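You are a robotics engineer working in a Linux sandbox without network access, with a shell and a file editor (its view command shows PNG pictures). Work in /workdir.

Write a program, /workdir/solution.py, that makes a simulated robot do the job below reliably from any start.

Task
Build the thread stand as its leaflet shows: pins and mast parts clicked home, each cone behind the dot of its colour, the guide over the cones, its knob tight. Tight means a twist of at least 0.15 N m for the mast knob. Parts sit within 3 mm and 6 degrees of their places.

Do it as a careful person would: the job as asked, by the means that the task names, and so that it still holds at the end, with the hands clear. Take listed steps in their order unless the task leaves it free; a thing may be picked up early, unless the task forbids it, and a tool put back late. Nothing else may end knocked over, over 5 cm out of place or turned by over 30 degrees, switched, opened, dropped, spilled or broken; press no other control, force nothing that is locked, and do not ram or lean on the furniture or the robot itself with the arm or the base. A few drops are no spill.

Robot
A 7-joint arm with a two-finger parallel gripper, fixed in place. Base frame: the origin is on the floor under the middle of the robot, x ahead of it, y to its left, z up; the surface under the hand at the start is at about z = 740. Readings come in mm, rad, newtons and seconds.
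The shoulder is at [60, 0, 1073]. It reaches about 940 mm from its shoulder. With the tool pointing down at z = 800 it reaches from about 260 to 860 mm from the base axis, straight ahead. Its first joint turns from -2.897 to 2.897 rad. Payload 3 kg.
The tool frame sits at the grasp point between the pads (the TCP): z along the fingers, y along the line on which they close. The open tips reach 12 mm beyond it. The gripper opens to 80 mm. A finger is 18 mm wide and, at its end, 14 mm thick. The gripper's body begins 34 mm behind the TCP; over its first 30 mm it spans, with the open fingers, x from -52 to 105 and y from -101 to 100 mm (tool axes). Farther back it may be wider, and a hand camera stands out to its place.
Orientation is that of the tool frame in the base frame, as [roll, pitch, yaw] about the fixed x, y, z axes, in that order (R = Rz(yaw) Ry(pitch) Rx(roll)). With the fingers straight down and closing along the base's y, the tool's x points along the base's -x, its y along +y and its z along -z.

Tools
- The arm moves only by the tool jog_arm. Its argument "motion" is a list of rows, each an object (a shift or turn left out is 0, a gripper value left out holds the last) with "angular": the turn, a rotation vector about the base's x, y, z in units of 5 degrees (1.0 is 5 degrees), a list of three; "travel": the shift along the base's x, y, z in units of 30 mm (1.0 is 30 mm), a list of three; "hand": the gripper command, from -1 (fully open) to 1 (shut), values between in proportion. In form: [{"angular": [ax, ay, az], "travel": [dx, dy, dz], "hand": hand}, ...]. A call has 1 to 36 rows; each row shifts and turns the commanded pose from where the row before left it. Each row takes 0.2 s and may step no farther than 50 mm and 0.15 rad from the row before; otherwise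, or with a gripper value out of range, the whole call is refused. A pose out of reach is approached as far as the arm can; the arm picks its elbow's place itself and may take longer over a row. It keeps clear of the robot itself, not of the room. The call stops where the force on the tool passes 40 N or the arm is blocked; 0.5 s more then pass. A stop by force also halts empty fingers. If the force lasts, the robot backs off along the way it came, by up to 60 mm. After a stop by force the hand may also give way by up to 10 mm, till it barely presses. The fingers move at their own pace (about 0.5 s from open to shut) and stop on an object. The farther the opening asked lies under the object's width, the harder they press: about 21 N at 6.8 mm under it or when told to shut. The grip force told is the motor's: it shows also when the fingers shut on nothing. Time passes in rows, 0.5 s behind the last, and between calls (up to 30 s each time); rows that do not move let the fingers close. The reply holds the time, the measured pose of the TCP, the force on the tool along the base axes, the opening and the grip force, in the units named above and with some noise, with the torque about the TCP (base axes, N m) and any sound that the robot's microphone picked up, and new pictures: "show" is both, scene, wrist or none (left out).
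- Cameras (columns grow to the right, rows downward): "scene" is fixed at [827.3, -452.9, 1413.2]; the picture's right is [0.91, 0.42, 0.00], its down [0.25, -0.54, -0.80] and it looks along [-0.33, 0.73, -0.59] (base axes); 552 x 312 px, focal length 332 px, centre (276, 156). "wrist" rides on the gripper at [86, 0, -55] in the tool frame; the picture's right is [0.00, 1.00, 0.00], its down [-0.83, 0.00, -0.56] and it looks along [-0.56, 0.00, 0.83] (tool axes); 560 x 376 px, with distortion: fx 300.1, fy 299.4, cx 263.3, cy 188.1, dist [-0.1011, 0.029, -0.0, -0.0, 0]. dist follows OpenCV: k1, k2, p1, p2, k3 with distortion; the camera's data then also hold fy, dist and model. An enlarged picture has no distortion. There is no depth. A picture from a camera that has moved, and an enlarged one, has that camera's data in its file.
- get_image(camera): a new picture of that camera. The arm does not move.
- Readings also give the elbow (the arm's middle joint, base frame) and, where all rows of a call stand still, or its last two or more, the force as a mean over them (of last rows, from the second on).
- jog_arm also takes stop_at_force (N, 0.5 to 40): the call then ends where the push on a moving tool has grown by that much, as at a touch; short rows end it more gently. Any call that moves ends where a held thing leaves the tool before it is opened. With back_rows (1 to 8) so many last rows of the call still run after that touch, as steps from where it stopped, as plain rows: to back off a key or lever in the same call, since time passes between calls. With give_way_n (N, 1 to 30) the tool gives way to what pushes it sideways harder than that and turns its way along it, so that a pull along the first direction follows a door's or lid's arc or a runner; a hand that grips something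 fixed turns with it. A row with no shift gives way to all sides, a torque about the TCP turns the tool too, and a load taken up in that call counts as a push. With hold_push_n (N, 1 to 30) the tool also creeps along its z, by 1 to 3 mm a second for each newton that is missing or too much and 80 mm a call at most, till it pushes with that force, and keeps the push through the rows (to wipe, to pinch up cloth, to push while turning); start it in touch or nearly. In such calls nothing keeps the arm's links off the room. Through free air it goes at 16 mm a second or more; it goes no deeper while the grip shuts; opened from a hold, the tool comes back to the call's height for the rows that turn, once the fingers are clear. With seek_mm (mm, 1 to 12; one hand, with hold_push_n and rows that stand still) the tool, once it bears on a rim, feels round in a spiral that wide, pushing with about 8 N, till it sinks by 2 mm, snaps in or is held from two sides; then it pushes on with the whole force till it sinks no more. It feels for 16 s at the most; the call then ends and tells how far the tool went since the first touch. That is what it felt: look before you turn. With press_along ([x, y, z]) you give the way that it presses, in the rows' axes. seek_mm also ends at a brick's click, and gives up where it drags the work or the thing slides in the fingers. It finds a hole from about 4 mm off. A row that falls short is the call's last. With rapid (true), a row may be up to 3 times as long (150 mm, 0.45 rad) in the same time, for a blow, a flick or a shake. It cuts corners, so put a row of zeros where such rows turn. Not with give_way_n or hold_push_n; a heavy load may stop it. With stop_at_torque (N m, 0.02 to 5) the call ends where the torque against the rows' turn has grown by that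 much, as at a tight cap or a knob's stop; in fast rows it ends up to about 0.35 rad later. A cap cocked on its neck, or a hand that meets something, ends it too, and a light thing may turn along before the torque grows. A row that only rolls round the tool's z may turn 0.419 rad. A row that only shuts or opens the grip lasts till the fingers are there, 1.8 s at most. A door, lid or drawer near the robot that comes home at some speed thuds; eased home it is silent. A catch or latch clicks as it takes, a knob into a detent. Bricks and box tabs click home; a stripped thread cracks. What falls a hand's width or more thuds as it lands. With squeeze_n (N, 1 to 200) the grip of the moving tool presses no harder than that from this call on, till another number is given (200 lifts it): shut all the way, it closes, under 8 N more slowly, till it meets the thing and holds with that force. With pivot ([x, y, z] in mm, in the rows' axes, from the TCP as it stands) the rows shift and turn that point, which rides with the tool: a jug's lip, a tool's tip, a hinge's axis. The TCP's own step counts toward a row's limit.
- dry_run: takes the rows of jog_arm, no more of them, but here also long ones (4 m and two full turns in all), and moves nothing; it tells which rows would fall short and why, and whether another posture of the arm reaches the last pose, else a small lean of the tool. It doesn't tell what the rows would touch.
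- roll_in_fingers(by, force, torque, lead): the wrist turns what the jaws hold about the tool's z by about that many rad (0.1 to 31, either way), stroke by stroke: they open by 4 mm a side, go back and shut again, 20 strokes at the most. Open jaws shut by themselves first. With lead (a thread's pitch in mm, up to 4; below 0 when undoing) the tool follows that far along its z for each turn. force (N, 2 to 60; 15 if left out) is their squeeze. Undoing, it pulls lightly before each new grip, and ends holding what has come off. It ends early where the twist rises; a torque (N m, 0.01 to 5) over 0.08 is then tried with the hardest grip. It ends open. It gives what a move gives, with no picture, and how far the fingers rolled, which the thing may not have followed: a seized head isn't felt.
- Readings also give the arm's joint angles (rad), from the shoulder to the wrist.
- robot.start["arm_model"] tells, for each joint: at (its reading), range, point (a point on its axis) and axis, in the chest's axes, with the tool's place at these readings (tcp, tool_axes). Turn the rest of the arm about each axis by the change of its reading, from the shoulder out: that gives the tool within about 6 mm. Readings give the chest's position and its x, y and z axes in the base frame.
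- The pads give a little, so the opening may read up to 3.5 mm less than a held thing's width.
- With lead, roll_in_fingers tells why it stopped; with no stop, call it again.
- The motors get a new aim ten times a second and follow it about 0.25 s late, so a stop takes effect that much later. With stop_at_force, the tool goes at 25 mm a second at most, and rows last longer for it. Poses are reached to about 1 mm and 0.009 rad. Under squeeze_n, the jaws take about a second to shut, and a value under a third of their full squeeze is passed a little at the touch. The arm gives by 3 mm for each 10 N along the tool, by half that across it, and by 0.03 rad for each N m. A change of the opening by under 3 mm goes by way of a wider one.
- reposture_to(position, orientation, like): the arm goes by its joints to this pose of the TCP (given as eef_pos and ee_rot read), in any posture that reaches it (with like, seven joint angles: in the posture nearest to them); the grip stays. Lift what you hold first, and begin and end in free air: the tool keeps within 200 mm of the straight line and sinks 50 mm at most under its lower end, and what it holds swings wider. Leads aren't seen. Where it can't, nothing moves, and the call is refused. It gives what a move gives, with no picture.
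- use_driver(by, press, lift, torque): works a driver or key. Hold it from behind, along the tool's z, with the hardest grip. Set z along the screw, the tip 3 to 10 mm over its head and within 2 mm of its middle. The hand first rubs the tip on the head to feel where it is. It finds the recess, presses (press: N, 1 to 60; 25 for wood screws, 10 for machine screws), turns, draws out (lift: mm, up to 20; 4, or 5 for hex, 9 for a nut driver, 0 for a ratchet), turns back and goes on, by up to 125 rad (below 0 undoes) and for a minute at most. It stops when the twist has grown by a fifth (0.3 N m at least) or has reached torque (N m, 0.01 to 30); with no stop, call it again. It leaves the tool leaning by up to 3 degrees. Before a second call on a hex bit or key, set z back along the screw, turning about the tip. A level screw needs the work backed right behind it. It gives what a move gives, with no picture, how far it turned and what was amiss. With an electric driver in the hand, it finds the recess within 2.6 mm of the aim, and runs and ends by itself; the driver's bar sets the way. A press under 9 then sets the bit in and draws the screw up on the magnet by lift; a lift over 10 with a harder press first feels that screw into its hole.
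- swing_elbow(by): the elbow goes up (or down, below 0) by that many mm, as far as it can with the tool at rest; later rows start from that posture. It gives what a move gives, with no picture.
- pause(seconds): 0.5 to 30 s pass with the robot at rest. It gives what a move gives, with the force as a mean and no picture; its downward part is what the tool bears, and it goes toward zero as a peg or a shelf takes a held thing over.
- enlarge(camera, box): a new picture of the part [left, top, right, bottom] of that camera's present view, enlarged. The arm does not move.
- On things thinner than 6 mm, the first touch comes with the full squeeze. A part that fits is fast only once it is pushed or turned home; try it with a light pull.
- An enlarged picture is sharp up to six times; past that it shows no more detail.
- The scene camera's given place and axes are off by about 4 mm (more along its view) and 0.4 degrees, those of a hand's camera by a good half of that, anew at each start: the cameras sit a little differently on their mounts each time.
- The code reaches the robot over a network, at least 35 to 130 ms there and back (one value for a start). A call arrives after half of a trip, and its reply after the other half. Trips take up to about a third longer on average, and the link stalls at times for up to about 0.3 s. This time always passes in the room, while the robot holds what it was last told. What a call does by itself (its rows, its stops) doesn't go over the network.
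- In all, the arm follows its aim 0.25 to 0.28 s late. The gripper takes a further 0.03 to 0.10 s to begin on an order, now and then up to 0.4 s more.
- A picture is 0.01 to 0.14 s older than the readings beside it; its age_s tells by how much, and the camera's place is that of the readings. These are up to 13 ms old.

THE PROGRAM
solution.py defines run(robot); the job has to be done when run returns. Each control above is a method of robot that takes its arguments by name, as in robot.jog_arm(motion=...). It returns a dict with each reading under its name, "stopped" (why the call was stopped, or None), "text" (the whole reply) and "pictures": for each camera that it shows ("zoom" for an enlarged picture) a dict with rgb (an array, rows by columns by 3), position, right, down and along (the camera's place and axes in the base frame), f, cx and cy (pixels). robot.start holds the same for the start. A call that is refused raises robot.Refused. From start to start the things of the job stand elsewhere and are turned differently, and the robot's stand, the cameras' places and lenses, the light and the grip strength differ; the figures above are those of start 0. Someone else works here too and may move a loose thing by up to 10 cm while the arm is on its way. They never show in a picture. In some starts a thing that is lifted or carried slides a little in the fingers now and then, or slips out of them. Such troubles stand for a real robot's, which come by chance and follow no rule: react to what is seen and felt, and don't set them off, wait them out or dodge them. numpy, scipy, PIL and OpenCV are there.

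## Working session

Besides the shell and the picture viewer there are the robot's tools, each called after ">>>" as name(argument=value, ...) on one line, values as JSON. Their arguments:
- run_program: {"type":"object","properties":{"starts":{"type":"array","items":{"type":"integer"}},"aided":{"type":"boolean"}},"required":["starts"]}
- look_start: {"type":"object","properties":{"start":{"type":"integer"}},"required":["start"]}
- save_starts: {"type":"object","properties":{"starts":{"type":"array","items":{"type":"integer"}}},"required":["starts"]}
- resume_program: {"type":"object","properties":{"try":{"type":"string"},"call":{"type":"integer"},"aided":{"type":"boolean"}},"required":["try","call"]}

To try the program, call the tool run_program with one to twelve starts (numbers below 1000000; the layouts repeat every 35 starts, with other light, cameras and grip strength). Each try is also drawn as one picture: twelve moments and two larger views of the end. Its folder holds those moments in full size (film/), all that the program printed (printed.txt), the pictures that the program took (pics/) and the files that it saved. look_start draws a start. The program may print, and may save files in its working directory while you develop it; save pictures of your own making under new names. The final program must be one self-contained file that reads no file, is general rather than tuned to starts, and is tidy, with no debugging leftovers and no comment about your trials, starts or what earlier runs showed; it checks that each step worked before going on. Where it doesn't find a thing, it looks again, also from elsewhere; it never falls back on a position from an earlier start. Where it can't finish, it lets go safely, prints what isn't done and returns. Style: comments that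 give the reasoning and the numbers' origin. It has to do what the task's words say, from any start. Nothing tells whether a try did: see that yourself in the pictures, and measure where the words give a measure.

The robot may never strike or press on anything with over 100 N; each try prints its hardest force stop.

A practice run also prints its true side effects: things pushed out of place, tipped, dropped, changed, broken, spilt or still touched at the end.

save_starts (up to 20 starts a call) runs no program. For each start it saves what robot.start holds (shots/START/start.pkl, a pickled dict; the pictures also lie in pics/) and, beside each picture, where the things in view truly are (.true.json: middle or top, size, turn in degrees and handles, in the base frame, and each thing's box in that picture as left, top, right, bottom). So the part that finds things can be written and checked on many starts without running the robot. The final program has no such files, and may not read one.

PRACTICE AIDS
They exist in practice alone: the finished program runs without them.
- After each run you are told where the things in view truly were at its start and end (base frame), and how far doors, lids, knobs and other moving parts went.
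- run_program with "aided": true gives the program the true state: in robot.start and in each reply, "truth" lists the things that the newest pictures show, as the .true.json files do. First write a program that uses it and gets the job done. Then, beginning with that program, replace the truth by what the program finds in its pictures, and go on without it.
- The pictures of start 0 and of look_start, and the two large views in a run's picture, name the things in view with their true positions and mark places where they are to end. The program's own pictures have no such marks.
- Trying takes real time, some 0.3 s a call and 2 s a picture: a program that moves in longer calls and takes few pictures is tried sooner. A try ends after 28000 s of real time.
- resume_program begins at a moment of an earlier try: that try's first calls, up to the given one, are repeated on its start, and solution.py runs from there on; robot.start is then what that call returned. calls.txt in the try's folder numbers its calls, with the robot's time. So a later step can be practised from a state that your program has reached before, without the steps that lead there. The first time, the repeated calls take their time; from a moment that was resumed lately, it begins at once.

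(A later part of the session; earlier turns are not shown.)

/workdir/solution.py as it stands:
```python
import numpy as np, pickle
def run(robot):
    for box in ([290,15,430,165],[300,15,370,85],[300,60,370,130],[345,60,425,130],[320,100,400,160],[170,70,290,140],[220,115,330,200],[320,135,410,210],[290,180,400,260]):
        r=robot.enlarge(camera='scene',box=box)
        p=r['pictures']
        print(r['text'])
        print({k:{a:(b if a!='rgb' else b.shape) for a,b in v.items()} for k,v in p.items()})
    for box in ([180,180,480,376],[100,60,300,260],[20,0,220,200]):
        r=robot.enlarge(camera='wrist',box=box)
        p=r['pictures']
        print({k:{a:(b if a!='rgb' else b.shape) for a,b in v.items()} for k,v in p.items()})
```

View /workdir/pics/scene_1.png

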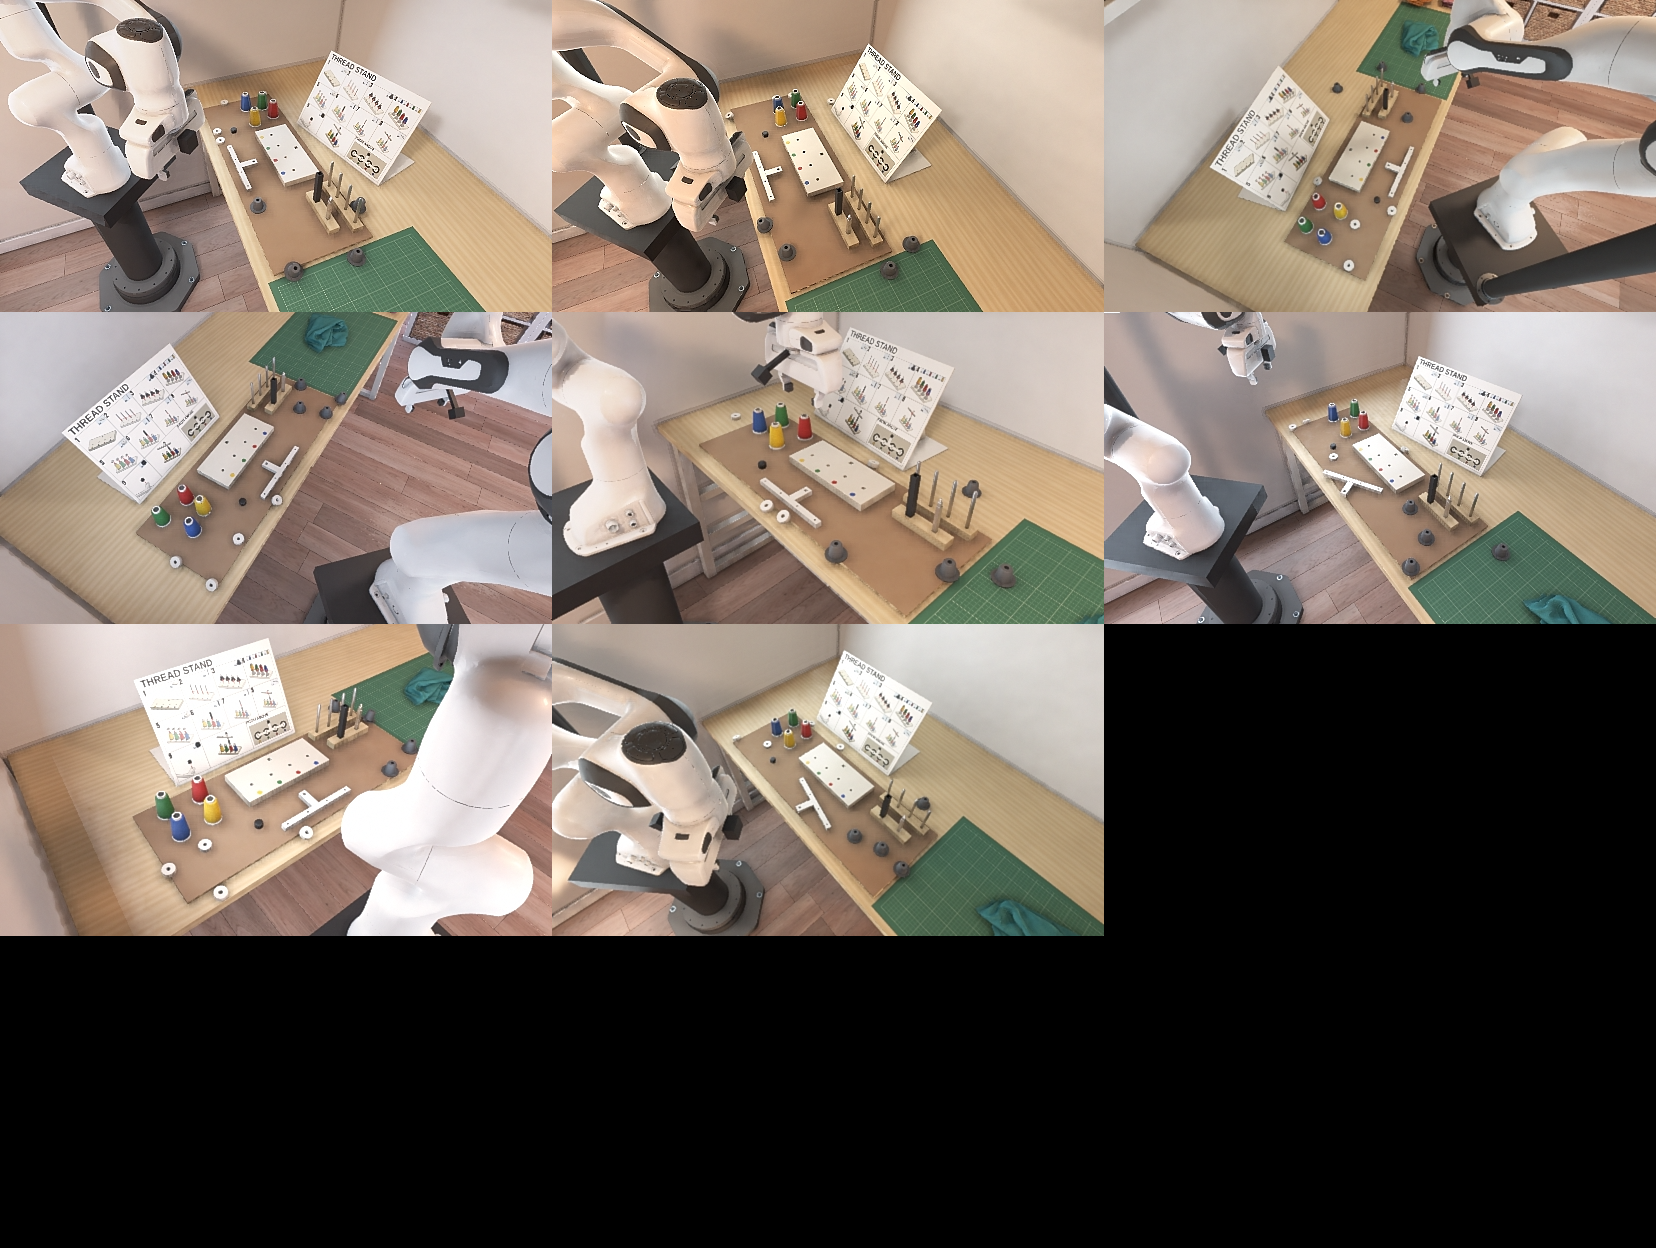

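```bash
mkdir -p /workdir/dev; cd /workdir; cat > dev/explib.py <<'EOF'
import numpy as np, pickle
from scipy.spatial.transform import Rotation as Rot
def Rz(a): return Rot.from_euler('z',a).as_matrix()
DOWN=np.diag([-1.,1,-1])
def tool(yaw,tilt=0):
    # tilt>0: fingers lean outward (away from the camera's side)
    return Rz(yaw)@Rot.from_euler('y',-tilt).as_matrix()@DOWN
class A:
    def __init__(s,robot):
        s.r=robot; s.last=robot.start; s.log=[]
    @property
    def p(s): return np.array(s.last['eef_pos'])
    @property
    def R(s): return Rot.from_euler('xyz',s.last['ee_rot']).as_matrix()
    def move(s,p,R=None,hand=None,step=40,**kw):
        R=s.R if R is None else R
        d=np.array(p)-s.p; w=Rot.from_matrix(R@s.R.T).as_rotvec()
        n=max(1,int(np.ceil(max(np.linalg.norm(d)/step,np.linalg.norm(w)/0.13))))
        row={'travel':list(d/n/30),'angular':list(np.degrees(w)/n/5)}
        if hand is not None: row['hand']=hand
        s.last=s.r.jog_arm(motion=[row]*n,**kw)
        print('move',np.round(p,1),'err',np.round(s.p-p,2),np.round(np.degrees(Rot.from_matrix(s.R@R.T).as_rotvec()),2),'t',s.last['time'],s.last['stopped'],s.last['wrist_force'])
        return s.last
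    def pic(s,name,cam='wrist',box=None):
        r=s.r.get_image(camera=cam) if box is None else s.r.enlarge(camera=cam,box=[float(b) for b in box])
        pic=list(r['pictures'].values())[0]
        s.log.append((name,pic,{k:v for k,v in s.last.items() if k not in('pictures','truth')}))
        return pic
    def save(s): pickle.dump(s.log,open('log.pkl','wb'))
    def cam_at(s,target,yaw,elev,dist):
        # camera looks at target from dist, looking along yaw, elev rad below the horizontal
        tilt=np.radians(55.8)-elev
        R=tool(yaw,tilt)
        along=R@np.array([-.562,0,.827])
        c=np.array(target)-along*dist
        return c-R@np.array([86,0,-55]),R
EOF
cat dev/explib.py > solution.py; cat >> solution.py <<'EOF'
def proj(pic,P):
    d=np.array(P)-pic['position']
    return np.array([pic['cx']+pic['f']*(d@pic['right'])/(d@pic['along']),pic['cy']+pic['f']*(d@pic['down'])/(d@pic['along'])])
def uv(u,v,z): return np.array([(u+v)*.7071,(v-u)*.7071,z])
def run(robot):
    a=A(robot); Y=np.radians(45)
    sc=robot.start['pictures']['scene']
    a.move(uv(160,450,1000),tool(Y))
    r=robot.jog_arm(motion=[{}]); print(r['text']); a.last=r
    r=robot.jog_arm(motion=[{}]); print(r['text']); a.last=r
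    r=robot.get_image(camera='wrist'); print(r.keys(),r['text'])
    for yaw in (0,45,90,135):
        a.move(uv(160,450,1000),tool(np.radians(yaw)))
        c=proj(sc,a.p+[0,0,60])
        a.pic('hand%d'%yaw,'scene',[c[0]-70,max(0,c[1]-40),c[0]+70,max(0,c[1]-40)+80])
    a.move(uv(160,640,1000),tool(Y))
    a.pic('leaf'); 
    for b in ([120,150,280,260],[250,150,410,260],[120,240,280,350],[250,240,410,350],[120,60,280,170],[250,60,410,170]): a.pic('leafz',box=b)
    for name,t in (('plate',uv(160,600,767)),('guide',uv(192,406,760)),('cones',uv(-110,580,780)),('rack',uv(430,610,800)),('hold',uv(420,440,760))):
        for yaw,el in ((45,90),(45,60),(0,65),(90,65)):
            p,R=a.cam_at(t,np.radians(yaw),np.radians(el),300 if name in('rack','cones') else 260)
            a.move(p,R); a.pic(name); a.pic(name+'z',box=[160,110,370,250])
    a.save()
EOF
```

```text
(no output)
```

>>> run_program(starts=[1], aided=true)

```text
start 1: the program ran to its end; ended at 72 s after 80 calls; force stops 0; side effects: none; picture: runs/004_start1/film.png
truly, at the start (base frame, mm): cone holder middle [633.0, 60.0, 766.0], turned -55.0 degrees; yellow thread cone middle [342.0, 424.0, 786.0], turned -45.0 degrees; spool cap middle [493.0, 466.0, 752.0], turned 96.0 degrees; cone holder middle [767.0, -60.0, 764.0], turned -65.0 degrees; green thread cone middle [339.0, 548.0, 786.0], turned -45.0 degrees; spool cap middle [245.0, 405.0, 755.0], turned 10.0 degrees; cone holder middle [546.0, 24.0, 766.0], turned -160.0 degrees; red thread cone middle [402.0, 484.0, 786.0], turned -45.0 degrees; spool cap middle [448.0, 683.0, 746.0], turned -115.0 degrees; cone holder middle [625.0, -89.0, 766.0], turned -81.0 degrees; blue thread cone middle [254.0,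 487.0, 786.0], turned -54.0 degrees; spool cap middle [152.0, 474.0, 753.0], turned 70.0 degrees; thread guide middle [423.0, 151.0, 756.0], turned 169.0 degrees; spool pin middle [719.0, 186.0, 810.0], turned -45.0 degrees; spool pin middle [754.0, 151.0, 810.0], turned -45.0 degrees; spool pin middle [790.0, 115.0, 810.0], turned -45.0 degrees
truly, at the end (base frame, mm): cone holder middle [633.0, 60.0, 766.0], turned -55.0 degrees; yellow thread cone middle [342.0, 424.0, 786.0], turned -45.0 degrees; cone holder middle [767.0, -60.0, 764.0], turned -65.0 degrees; spool cap middle [245.0, 405.0, 755.0], turned 10.0 degrees; cone holder middle [546.0, 24.0, 766.0], turned -160.0 degrees; red thread cone middle [402.0, 484.0, 786.0], turned -45.0 degrees; cone holder middle [625.0, -89.0, 766.0], turned -81.0 degrees; blue thread cone middle [254.0, 487.0, 786.0], turned -54.0 degrees; spool cap middle [152.0, 474.0, 753.0], turned 70.0 degrees; thread guide middle [423.0, 151.0, 756.0], turned 169.0 degrees; spool pin middle [719.0, 186.0, 810.0], turned -45.0 degrees; spool pin middle [754.0, 151.0, 810.0], turned -45.0 degrees; spool pin middle [790.0, 115.0, 810.0], turned -45.0 degrees; spool pin middle [825.0, 80.0, 810.0], turned -45.0 degrees; black mast middle [701.0, 112.0, 819.0], turned -45.0 degrees; mast extension middle [751.0, 62.0, 806.0], turned -45.0 degrees
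 'taken', 'truth', 'pictures']) taken
move [ 431.3  205.1 1000. ] err [-0.13 -0.36  1.1 ] [ 0.09 -0.11 -0.03] t 6.0 None [-0.6, 0.8, 0.1]
move [ 431.3  205.1 1000. ] err [-0.63  0.74  0.2 ] [-0.27 -0.19  0.18] t 8.2 None [0.2, 0.3, -0.3]
move [ 431.3  205.1 1000. ] err [ 0.27  0.54 -0.4 ] [-0.11  0.21 -0.07] t 10.5 None [0.3, 0.7, -0.3]
move [ 431.3  205.1 1000. ] err [ 0.67 -0.06  1.8 ] [ 0.02  0.15 -0.09] t 12.7 None [0.1, -0.7, -0.1]
move [ 565.7  339.4 1000. ] err [ 0.82 -2.41  0.2 ] [-0.15 -0.31 -0.1 ] t 16.1 None [0.0, -0.5, -0.3]
move [565.8 339.6 933.1] err [-0.54  1.44 -0.24] [0.12 0.12 0.01] t 18.8 None [0.6, -0.5, 0.5]
move [503.3 277.  931. ] err [ 0.91  0.29 -0.39] [-0.01 -0.12  0.02] t 20.7 None [0.7, -0.7, 1.1]
move [503.6 311.1 934.6] err [-1.03  0.48  0.63] [-0.03  0.08 -0.43] t 23.1 None [0.3, -0.7, -0.4]
move [537.4 277.4 934.6] err [ 0.8  -0.66 -0.57] [-0.08  0.09  0.49] t 26.7 None [0.2, 0.3, -0.3]
move [451.3 179.8 926.1] err [0.91 1.24 1.06] [ 0.01  0.02 -0.23] t 29.0 None [0.6, 0.7, -0.2]
move [388.7 117.2 924. ] err [-1.14 -2.21 -0.49] [ 0.15 -0.28  0.19] t 31.0 None [0.3, 0.3, 0.7]
move [389.1 151.3 927.6] err [-0.78  1.68  0.33] [-0.15  0.31 -0.18] t 33.3 None [-0.3, -0.3, 0.3]
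move [422.8 117.6 927.6] err [ 0.85  0.44 -0.47] [ 0.03 -0.03  0.22] t 37.0 None [-0.4, 0.2, 0.1]
move [360.8 516.3 986.1] err [0.62 0.36 3.26] [ 0.01  0.1  -0.15] t 40.2 None [-0.3, 0.6, -0.2]
move [284.1 439.6 978.6] err [-1.69 -2.45 -2.13] [ 0.12  0.01 -0.11] t 42.1 None [0.3, 0.2, -0.6]
move [281.7 487.9 983.8] err [ 1.53  2.2  -0.72] [-0.37  0.02  0.15] t 44.4 None [-0.7, -0.5, -0.4]
move [332.3 437.2 983.8] err [ 0.26 -0.93  0.78] [0.09 0.09 0.2 ] t 48.0 None [-0.3, 0.2, 1.0]
move [ 763.8  155.7 1006.1] err [-40.92  23.88   1.16] [ 2.57 -0.75  4.11] t 52.5 None [0.0, -0.3, 0.1]
move [687.1  79.  998.6] err [ 0.77  6.17 -2.73] [-0.21  0.09 -0.1 ] t 54.7 None [0.6, 0.4, 0.3]
move [ 684.7  127.3 1003.8] err [-1.92 -3.18 -1.12] [-0.09 -0.09 -0.01] t 57.8 None [-0.9, 0.4, 0.2]
move [ 735.4   76.6 1003.8] err [-1.48 -0.31 -0.02] [0.03 0.09 0.09] t 61.4 None [-0.2, 0.3, 1.0]
move [636.5  42.6 926.1] err [0.85 0.02 0.96] [-0.23 -0.22  0.05] t 63.7 None [-1.1, -0.3, -0.6]
move [574. -20. 924.] err [ 1.4   1.17 -1.89] [-0.    0.13  0.  ] t 65.7 None [-1.8, 0.6, 0.3]
move [574.3  14.1 927.6] err [-0.64 -1.64  1.43] [ 0.32  0.08 -0.14] t 68.0 None [0.0, 0.3, -0.6]
move [608.1 -19.6 927.6] err [-0.91 -0.28 -1.57] [ 0.09 -0.03  0.11] t 71.6 None [0.4, -0.7, -0.1]
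```

```bash
cd /workdir; head -c 1800 runs/004_start1/printed.txt; ls runs/004_start1; cat > dev/mont.py <<'EOF'
import numpy as np, pickle, sys, cv2
from PIL import Image, ImageDraw
def mont(ims,out,cols=3,labels=None,gain=False,scale=1):
    ims=[np.asarray(i) for i in ims]
    if scale!=1: ims=[cv2.resize(i,None,fx=scale,fy=scale,interpolation=cv2.INTER_CUBIC if scale>1 else cv2.INTER_AREA) for i in ims]
    W=max(i.shape[1] for i in ims);H=max(i.shape[0] for i in ims)
    rows=(len(ims)+cols-1)//cols
    m=Image.new('RGB',(W*cols,H*rows)); d=ImageDraw.Draw(m)
    for j,im in enumerate(ims):
        if gain: im=np.clip(im*(240/max(1,np.percentile(im,99.7))),0,255).astype(np.uint8)
        m.paste(Image.fromarray(im),((j%cols)*W,(j//cols)*H))
        if labels: d.text(((j%cols)*W+3,(j//cols)*H+3),str(labels[j]),fill=(255,0,255))
    m.save(out)
EOF
python3 - <<'EOF'
import sys; sys.path.insert(0,'dev')
from mont import *
L=pickle.load(open('runs/004_start1/log.pkl','rb'))
print([(i,l[0]) for i,l in enumerate(L)])
mont([l[1]['rgb'] for l in L[:4]],'pics/a.png',2,scale=1.3)
mont([l[1]['rgb'][::-1,::-1] for l in L[5:11]],'pics/b.png',3,gain=True)
EOF
```

```text
move [ 431.3  205.1 1000. ] err [ 0.47 -0.56 -0.8 ] [0.27 0.11 0.3 ] t 2.0 None [0.0, -0.2, 0.4]
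time: 2.8
eef_pos: [432.0, 204.2, 999.3]
ee_rot: [3.14, 0.0, -2.356]
wrist_force: [-0.3, -0.6, -0.5]
mean force: [-0.1, -0.06, -0.01]
torque: [0.0, 0.01, 0.02]
grip_width: 80.0
grasp_force: 0.1
joint angles: [0.726, -0.279, -0.225, 2.569, -0.079, 0.846, -0.223]
elbow: [64.8, -17.1, 1399.4]
joints allow a turn about the tool's z of: [2.443, -4.014]
chest position: [0.0, -0.0, 1073.1]
chest axes: [[1.0, 0.0, 0.0], [0.0, 1.0, 0.0], [0.0, 0.0, 1.0]]
time: 3.7
eef_pos: [432.0, 204.2, 999.3]
ee_rot: [3.14, 0.0, -2.356]
wrist_force: [0.2, -0.6, -0.1]
mean force: [-0.12, -0.09, -0.08]
torque: [-0.03, -0.03, -0.04]
grip_width: 80.0
grasp_force: 0.2
joint angles: [0.726, -0.279, -0.225, 2.569, -0.079, 0.846, -0.223]
elbow: [64.8, -17.1, 1399.4]
joints allow a turn about the tool's z of: [2.443, -4.014]
chest position: [0.0, -0.0, 1073.1]
chest axes: [[1.0, 0.0, 0.0], [0.0, 1.0, 0.0], [0.0, 0.0, 1.0]]
dict_keys(['stopped', 'text', 'taken', 'truth', 'pictures']) taken
move [ 431.3  205.1 1000. ] err [-0.13 -0.36  1.1 ] [ 0.09 -0.11 -0.03] t 6.0 None [-0.6, 0.8, 0.1]
move [ 431.3  205.1 1000. ] err [-0.63  0.74  0.2 ] [-0.27 -0.19  0.18] t 8.2 None [0.2, 0.3, -0.3]
move [ 431.3  205.1 1000. ] err [ 0.27  0.54 -0.4 ] [-0.11  0.21 -0.07] t 10.5 None [0.3, 0.7, -0.3]
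move [ 431.3  205.1 1000. ] err [ 0.67 -0.06  1.8 ] [ 0.02  0.15 -0.09] t 12.7 None [0.1, -0.7, -0.1]
move [ 565.7  339.4 1000. ] err [ 0.82 -2.41  0.2 ] [-0.15 -0.31 -0.1 ] t 16.1 None [0.0, -0.5, -0.3]
move [565.8 339.6 933.1] err [-0.54  1.44 -0.24] [0.12 0.12 0.01] t 18.8 None [0.6, -0.5, 0.5]
move [503.3 277.  931. ] err [ 0.91  0.29 -0.39] [-0.01 -0.12  0.02] t 20.7 None [0.7, -0.7, 1.1]
move [503.6 311.1 934.6] err [-1.0calls.txt
film
film.png
log.pkl
pics
printed.txt
solution.py
[(0, 'hand0'), (1, 'hand45'), (2, 'hand90'), (3, 'hand135'), (4, 'leaf'), (5, 'leafz'), (6, 'leafz'), (7, 'leafz'), (8, 'leafz'), (9, 'leafz'), (10, 'leafz'), (11, 'plate'), (12, 'platez'), (13, 'plate'), (14, 'platez'), (15, 'plate'), (16, 'platez'), (17, 'plate'), (18, 'platez'), (19, 'guide'), (20, 'guidez'), (21, 'guide'), (22, 'guidez'), (23, 'guide'), (24, 'guidez'), (25, 'guide'), (26, 'guidez'), (27, 'cones'), (28, 'conesz'), (29, 'cones'), (30, 'conesz'), (31, 'cones'), (32, 'conesz'), (33, 'cones'), (34, 'conesz'), (35, 'rack'), (36, 'rackz'), (37, 'rack'), (38, 'rackz'), (39, 'rack'), (40, 'rackz'), (41, 'rack'), (42, 'rackz'), (43, 'hold'), (44, 'holdz'), (45, 'hold'), (46, 'holdz'), (47, 'hold'), (48, 'holdz'), (49, 'hold'), (50, 'holdz')]
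```

View /workdir/pics/a.png

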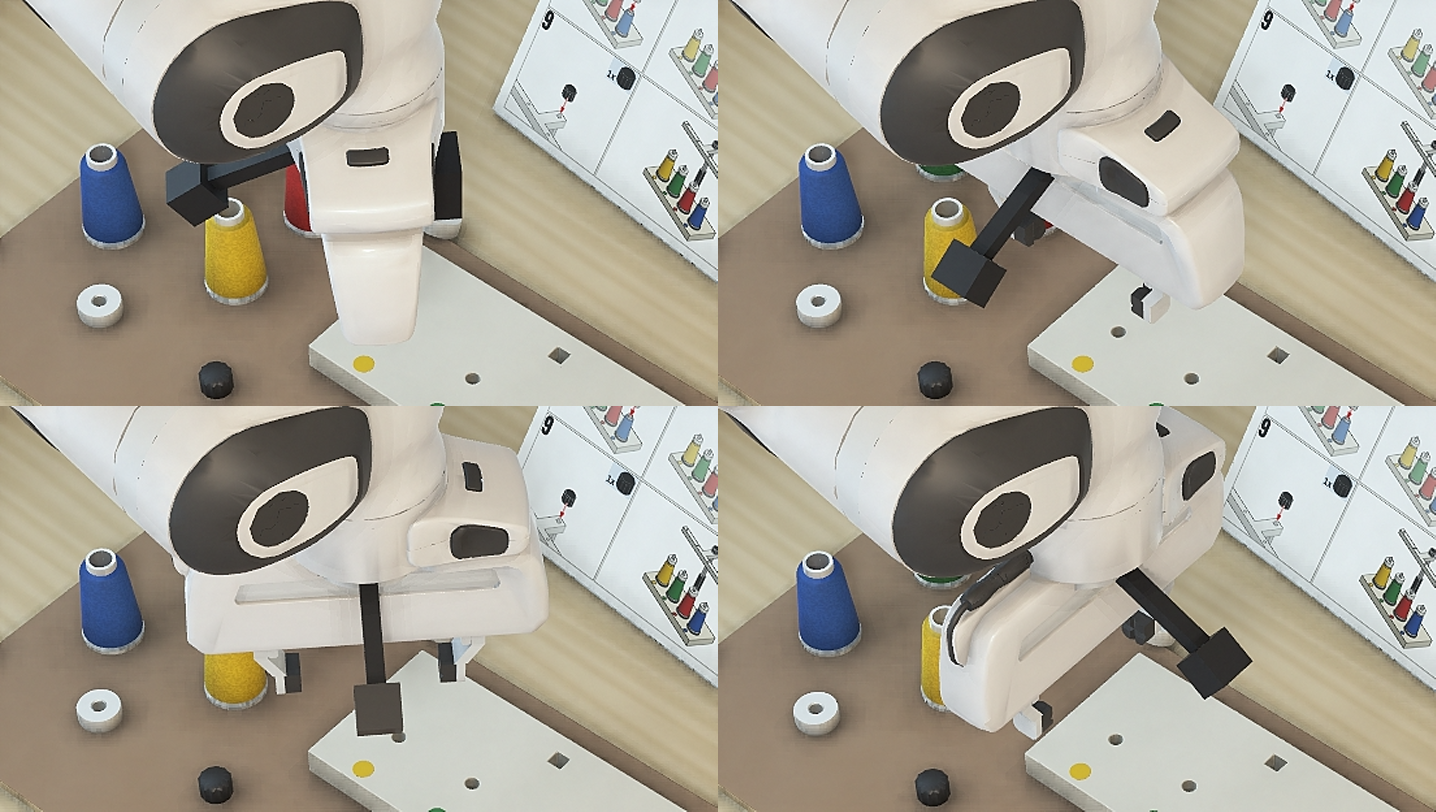

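View /workdir/pics/b.png

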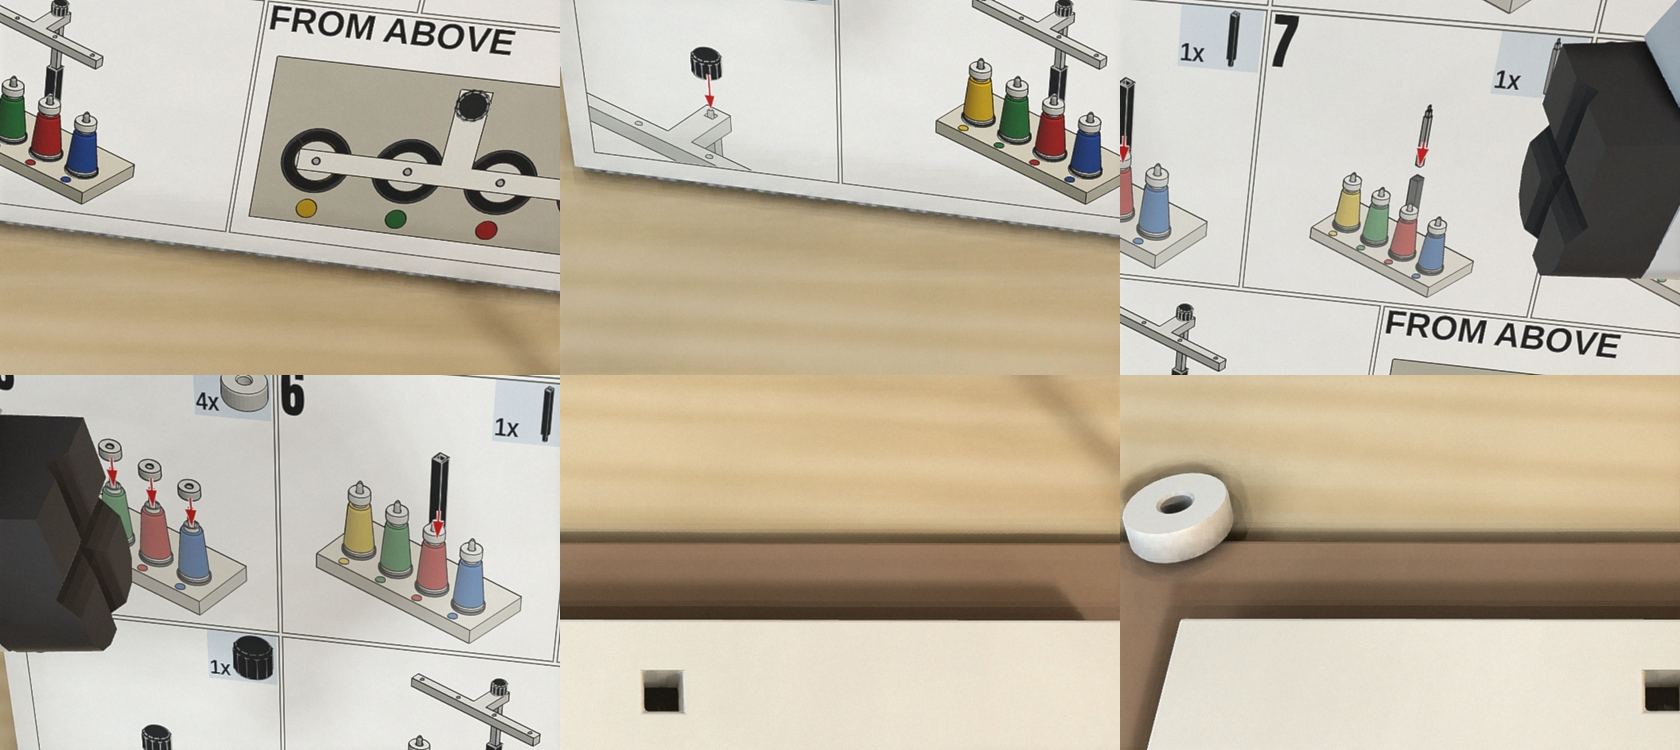

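```bash
cd /workdir; python3 - <<'EOF'
import sys; sys.path.insert(0,'dev')
from mont import *
L=pickle.load(open('runs/004_start1/log.pkl','rb'))
idx=[11,13,14,19,21,22,27,29,30,37,38,40]
mont([L[i][1]['rgb'] for i in idx],'pics/a.png',3,labels=idx)
EOF
```

```text
(no output)
```

View /workdir/pics/a.png

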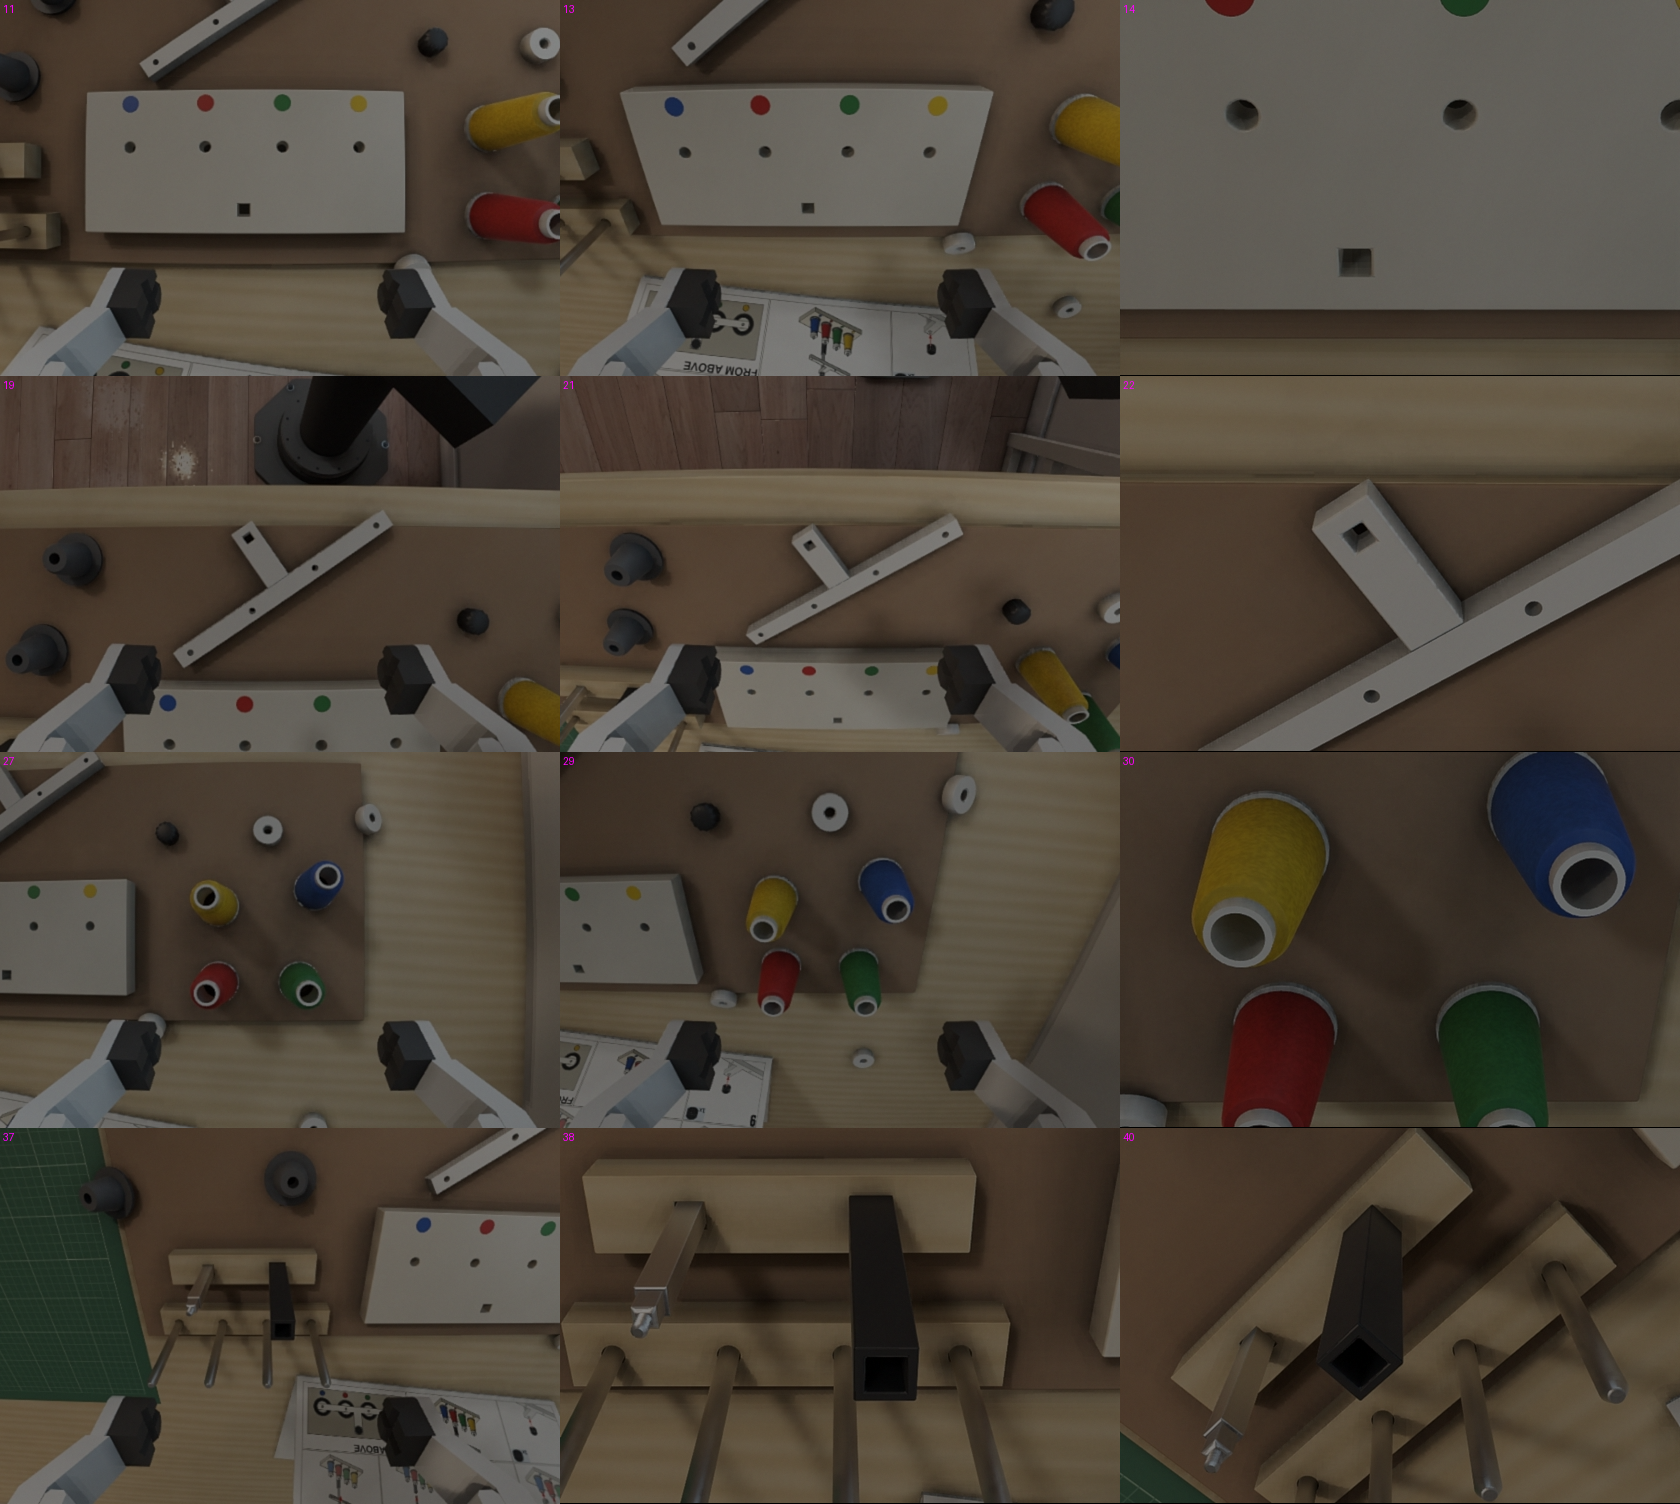

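```bash
cd /workdir; cat > dev/cam0.py <<'EOF'
import numpy as np, cv2
from scipy.spatial.transform import Rotation as Rot
class Cam:
    def __init__(s,pic,corr=np.zeros(6)):
        s.rgb=pic['rgb']; A=np.array([pic['right'],pic['down'],pic['along']],float).T
        U,_,V=np.linalg.svd(A); A=U@V
        s.c=np.array(pic['position'])+A@corr[:3]; s.A=A@Rot.from_rotvec(corr[3:6]).as_matrix()
        s.f=np.array([pic['f'],pic.get('fy',pic['f'])])*(1+(corr[6] if len(corr)>6 else 0)); s.pp=np.array([pic['cx'],pic['cy']])+(corr[7:9] if len(corr)>7 else 0); s.k=pic.get('dist',np.zeros(5))
    def proj(s,P):
        q=(np.asarray(P,float)-s.c)@s.A; x=q[...,:2]/q[...,2:]; r=(x*x).sum(-1,keepdims=True)
        return x*(1+s.k[0]*r+s.k[1]*r*r)*s.f+s.pp
    def ray(s,uv):
        xd=(np.asarray(uv,float)-s.pp)/s.f; x=xd.copy()
        for _ in range(12):
            r=(x*x).sum(-1,keepdims=True); x=xd/(1+s.k[0]*r+s.k[1]*r*r)
        return np.concatenate([x,np.ones_like(x[...,:1])],-1)@s.A.T
    def onz(s,uv,z):
        d=s.ray(uv); return s.c+d*((z-s.c[2])/d[...,2:])
    def rect(s,o,ex,ey,nx,ny):
        g=np.array(o)+np.arange(nx)[None,:,None]*np.array(ex)+np.arange(ny)[:,None,None]*np.array(ey)
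        m=s.proj(g).astype(np.float32)
        return cv2.remap(s.rgb,m[...,0],m[...,1],cv2.INTER_CUBIC)
def tri(cams,uvs):
    M=np.zeros((3,3));b=np.zeros(3)
    for c,uv in zip(cams,uvs):
        d=c.ray(uv);d/=np.linalg.norm(d);P=np.eye(3)-np.outer(d,d);M+=P;b+=P@c.c
    return np.linalg.solve(M,b)
U=np.array([.70711,-.70711,0]);V=np.array([.70711,.70711,0]);Z=np.array([0,0,1.])
def uv(u,v,z): return u*U+v*V+z*Z
def touv(P): return np.array([P@U,P@V,P@Z]).T
EOF
python3 - <<'EOF'
import sys; sys.path.insert(0,'dev')
from mont import *; from cam0 import *
from scipy.optimize import least_squares
np.set_printoptions(precision=2,suppress=True,linewidth=150)
L=pickle.load(open('runs/004_start1/log.pkl','rb'))
c=Cam(L[11][1])
pts=np.array([[130,104],[205,103],[282,103],[358,104],[130,147],[205,147],[282,147],[359,147],[244,210]],float)
P0=c.onz(pts,767); print(touv(P0))
def meas(c,P,r):
    s=0.2;n=int(r/s)
    im=c.rect(P-n*s*(U+V),U*s,V*s,2*n+1,2*n+1).astype(float)
    yy,xx=np.mgrid[-n:n+1,-n:n+1]*s; rr=np.hypot(xx,yy)
    bg=np.median(im[(rr>r-1.5)&(rr<r)],0); d=np.abs(im/bg-1).max(-1)
    m=(d>0.18)&(rr<r)
    cs,_=cv2.findContours(m.astype(np.uint8),cv2.RETR_EXTERNAL,cv2.CHAIN_APPROX_NONE); cc=max(cs,key=cv2.contourArea); M=cv2.moments(cc)
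    Q=P+(M['m10']/M['m00']-n)*s*U+(M['m01']/M['m00']-n)*s*V
    return c.proj(Q),np.sqrt(M['m00'])*s
obs=[]
for i in (11,13,15,17,19,21,23,25,27,29,37,12,14,16,18):
    c=Cam(L[i][1])
    for j,P in enumerate(P0):
        q=c.proj(P)
        if not(25<q[0]<535 and 25<q[1]<(350 if 'z' in L[i][0] else 260)): continue
        try:
            o,a=meas(c,P,12); o,a=meas(c,c.onz(o,767),11 if j<4 else 9.5)
        except Exception as e: continue
        obs.append((i,j,o)); 
        if i in(11,12): print(i,j,a,a*2/np.sqrt(np.pi))
for nc in (6,7,9):
  def res(x):
    corr=x[:nc].copy(); P=x[nc:].reshape(-1,3)
    r=[]
    for i,j,o in obs:
        k=corr.copy()
        if nc>7: k[7:9]*=1 if 'z' not in L[i][0] else 1
        r.append((Cam(L[i][1],k).proj(P[j])-o)*300/L[i][1]['f'])
    return np.concatenate(r)
  s=least_squares(res,np.r_[np.zeros(nc),P0.ravel()],loss='soft_l1',f_scale=.2,x_scale=np.r_[[1,1,1,.003,.003,.003,.003,1,1][:nc],np.ones(27)])
  print(nc,s.x[:3],np.degrees(s.x[3:6]),s.x[6:nc]*[100,1,1][:nc-6],np.sqrt(np.mean(s.fun**2)),np.median(np.abs(s.fun))); print(touv(s.x[nc:].reshape(-1,3)).T)
r=s.fun.reshape(-1,2)
for i in sorted(set(o[0] for o in obs)): print(i,r[[o[0]==i for o in obs]].mean(0),r[[o[0]==i for o in obs]].std(0))
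EOF
```

```text
[[276.01 525.72 767.  ]
 [208.93 525.94 767.  ]
 [141.86 526.13 767.  ]
 [ 74.97 526.25 767.  ]
 [275.26 564.07 767.  ]
 [208.58 564.61 767.  ]
 [141.97 564.71 767.  ]
 [ 74.62 564.32 767.  ]
 [174.74 619.18 767.  ]]
11 0 13.692333621410194 15.45014400732072
11 1 13.776792079435621 15.545445171841623
11 2 13.73462777071152 15.497867844282363
11 3 13.971399357258385 15.765035969901996
11 4 9.469952481401371 10.685697093397764
11 5 9.382963284591922 10.587540295955609
11 6 9.479451460923254 10.696415543998922
11 7 9.436100889668358 10.647499662513209
11 8 11.698717878468564 13.20058953579174
12 5 9.164060235506966 10.340534655754459
12 6 9.11592014006266 10.286214374953113
12 7 9.185858696931932 10.365131585501125
12 8 11.50217370760849 12.978813187979172
6 [-2.45 -0.67 -2.14] [-0.21  0.03 -0.06] [] 1.1230244356907582 0.09616611462227138
[[276.48 210.5  144.38  78.33 276.45 210.31 144.21  78.15 177.26]
 [526.96 526.93 526.85 526.8  564.71 564.74 564.7  564.63 618.82]
 [772.41 772.57 772.42 772.37 772.01 772.14 772.16 772.23 772.1 ]]
7 [-2.47 -0.49 -3.66] [-0.17  0.03 -0.05] [0.51] 1.1085991052561406 0.0832777699274822
[[276.52 210.54 144.34  78.23 276.52 210.35 144.19  78.07 177.28]
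 [526.9  526.86 526.78 526.73 564.69 564.72 564.69 564.62 618.86]
 [772.49 772.6  772.39 772.37 772.   772.12 772.07 772.23 772.  ]]
9 [-2.54 -0.35 -3.47] [-0.1  -0.03 -0.06] [ 0.45 -0.46 -0.3 ] 1.1088708911246667 0.05803348847062565
[[276.49 210.5  144.36  78.23 276.48 210.4  144.26  78.12 177.32]
 [526.95 526.9  526.83 526.79 564.74 564.72 564.68 564.67 618.84]
 [772.56 772.64 772.42 772.46 772.05 772.14 772.08 772.19 771.99]]
11 [ 0.15 -0.02] [0.07 0.03]
12 [ 0.13 -0.05] [0.08 0.05]
13 [-0.07  0.02] [0.04 0.06]
14 [-0.19 -0.02] [0.03 0.03]
15 [-0.01  0.02] [0.03 0.03]
16 [0.04 0.  ] [0.06 0.05]
17 [0.01 0.06] [0.07 0.1 ]
18 [-0.02  0.01] [0.05 0.05]
23 [0.42 6.03] [0.64 4.36]
25 [-0.18 -0.03] [0.08 0.03]
27 [0.24 0.05] [0.12 0.08]
29 [-0.23 -0.17] [0.14 0.08]
37 [-0.06 -0.15] [0.06 0.09]
```

```bash
cd /workdir; sed -i "s/s.pp=np.array(\[pic\['cx'\],pic\['cy'\]\])+/s.pp=np.array([pic['cx'],pic['cy']])-.5+/" dev/cam0.py
cat > dev/explib.py <<'EOF'
import numpy as np, pickle
from scipy.spatial.transform import Rotation as Rot
def Rz(a): return Rot.from_euler('z',a).as_matrix()
DOWN=np.diag([-1.,1,-1])
def tool(yaw,tilt=0):
    return Rz(np.radians(yaw))@Rot.from_euler('y',-np.radians(tilt)).as_matrix()@DOWN
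def proj(pic,P):
    d=np.array(P)-pic['position']
    return np.array([pic['cx']+pic['f']*(d@pic['right'])/(d@pic['along']),pic['cy']+pic['f']*(d@pic['down'])/(d@pic['along'])])
def uv(u,v,z): return np.array([(u+v)*.70711,(v-u)*.70711,z])
def touv(p): return np.round([(p[0]-p[1])*.70711,(p[0]+p[1])*.70711,p[2]],2)
class A:
    def __init__(s,robot):
        s.r=robot; s.last=robot.start; s.log=[]; s.cp=s.p; s.cR=s.R; s.truth={}
    @property
    def p(s): return np.array(s.last['eef_pos'])
    @property
    def R(s): return Rot.from_euler('xyz',s.last['ee_rot']).as_matrix()
    def say(s,tag=''):
        l=s.last
        extra=[x for x in l['text'].split('\n') if not x.startswith(('time','eef','ee_rot','wrist_f','torque','grip_w','grasp_f','joint','elbow','chest'))]
        print(tag,touv(s.p),'err',touv(s.p-s.cp),np.round(np.degrees(Rot.from_matrix(s.R@s.cR.T).as_rotvec()),2),'t',l['time'],l['stopped'],'F',l['wrist_force'],l['torque'],'w',l['grip_width'],l['grasp_force'],extra)
    def move(s,p,R=None,hand=None,step=40,hold=0,tag='move',**kw):
        R=s.cR if R is None else R
        d=np.array(p)-s.cp; w=Rot.from_matrix(R@s.cR.T).as_rotvec()
        n=max(1,int(np.ceil(max(np.linalg.norm(d)/step,np.linalg.norm(w)/0.13))))
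        row={'travel':list(d/n/30),'angular':list(np.degrees(w)/n/5)}
        if hand is not None: row['hand']=hand
        s.last=s.r.jog_arm(motion=[row]*n+[{}]*hold,**kw)
        s.cp=np.array(p,float); s.cR=R
        s.say(tag)
        if s.last['stopped']: s.cp=s.p; s.cR=s.R
        return s.last
    def hand(s,h,**kw):
        s.last=s.r.jog_arm(motion=[{'hand':h}],**kw); s.say('hand')
    def pic(s,name,cam='wrist',box=None):
        r=s.r.get_image(camera=cam) if box is None else s.r.enlarge(camera=cam,box=[float(b) for b in box])
        pic=list(r['pictures'].values())[0]
        s.log.append((name,pic,{k:v for k,v in s.last.items() if k not in('pictures','truth')},r.get('truth')))
        return pic
    def zoom(s,name,P,half,cam='wrist'):
        if cam=='wrist':
            c=s.p+s.R@[86,0,-55]; pic=dict(position=c,right=s.R@[0,1,0],down=s.R@[-.827,0,-.562],along=s.R@[-.562,0,.827],f=300,cx=263.3,cy=188.1); W,H=560,376
        else: pic=s.sc; W,H=552,312
        q=proj(pic,P); h=max(half*pic['f']/((np.array(P)-pic['position'])@pic['along']),H/12); w=h*W/H
        q=np.clip(q,[w,h],[W-w,H-h])
        return s.pic(name,cam,[q[0]-w,q[1]-h,q[0]+w,q[1]+h])
    def save(s): pickle.dump(s.log,open('log.pkl','wb'))
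    def cam_at(s,target,yaw,elev,dist):
        R=tool(yaw,55.8-elev)
        along=R@np.array([-.562,0,.827])
        c=np.array(target)-along*dist
        return c-R@np.array([86,0,-55]),R
EOF
cat dev/explib.py > solution.py; cat >> solution.py <<'EOF'
def run(robot):
    a=A(robot); a.sc=robot.start['pictures']['scene']
    for name,t,half,dist in (('knob',uv(30,465,758),25,170),('cap',uv(-113,460,755),25,170),('hold',uv(369,403,766),35,190),('cone',uv(-58,542,786),50,230),('ext',uv(487,575,850),25,190),('mast',uv(417,575,875),25,170),('pin',uv(377,640,862),20,190),('guide',uv(175,360,760),30,170)):
        for yaw,el in ((45,85),(45,45),(-10,50) if name not in('cone','cap','knob') else (100,50)):
            p,R=a.cam_at(t,yaw,el,dist)
            a.move(a.cp+[0,0,max(0,930-a.cp[2])])
            a.move(p+[0,0,max(0,930-p[2])],R); a.move(p,R,hold=2); a.pic(name); a.zoom(name+'z',t,half)
    a.move(a.cp+[0,0,50])
    for d in ([.3,0,0],[.3,0,0],[.3,0,0],[-.5,0,0],[-.5,0,0],[0,.5,0],[0,.5,0],[0,-1,0],[0,0,.5],[0,0,-1]):
        a.move(a.cp+d,tag=str(d))
    a.save()
EOF
```

```text
(no output)
```

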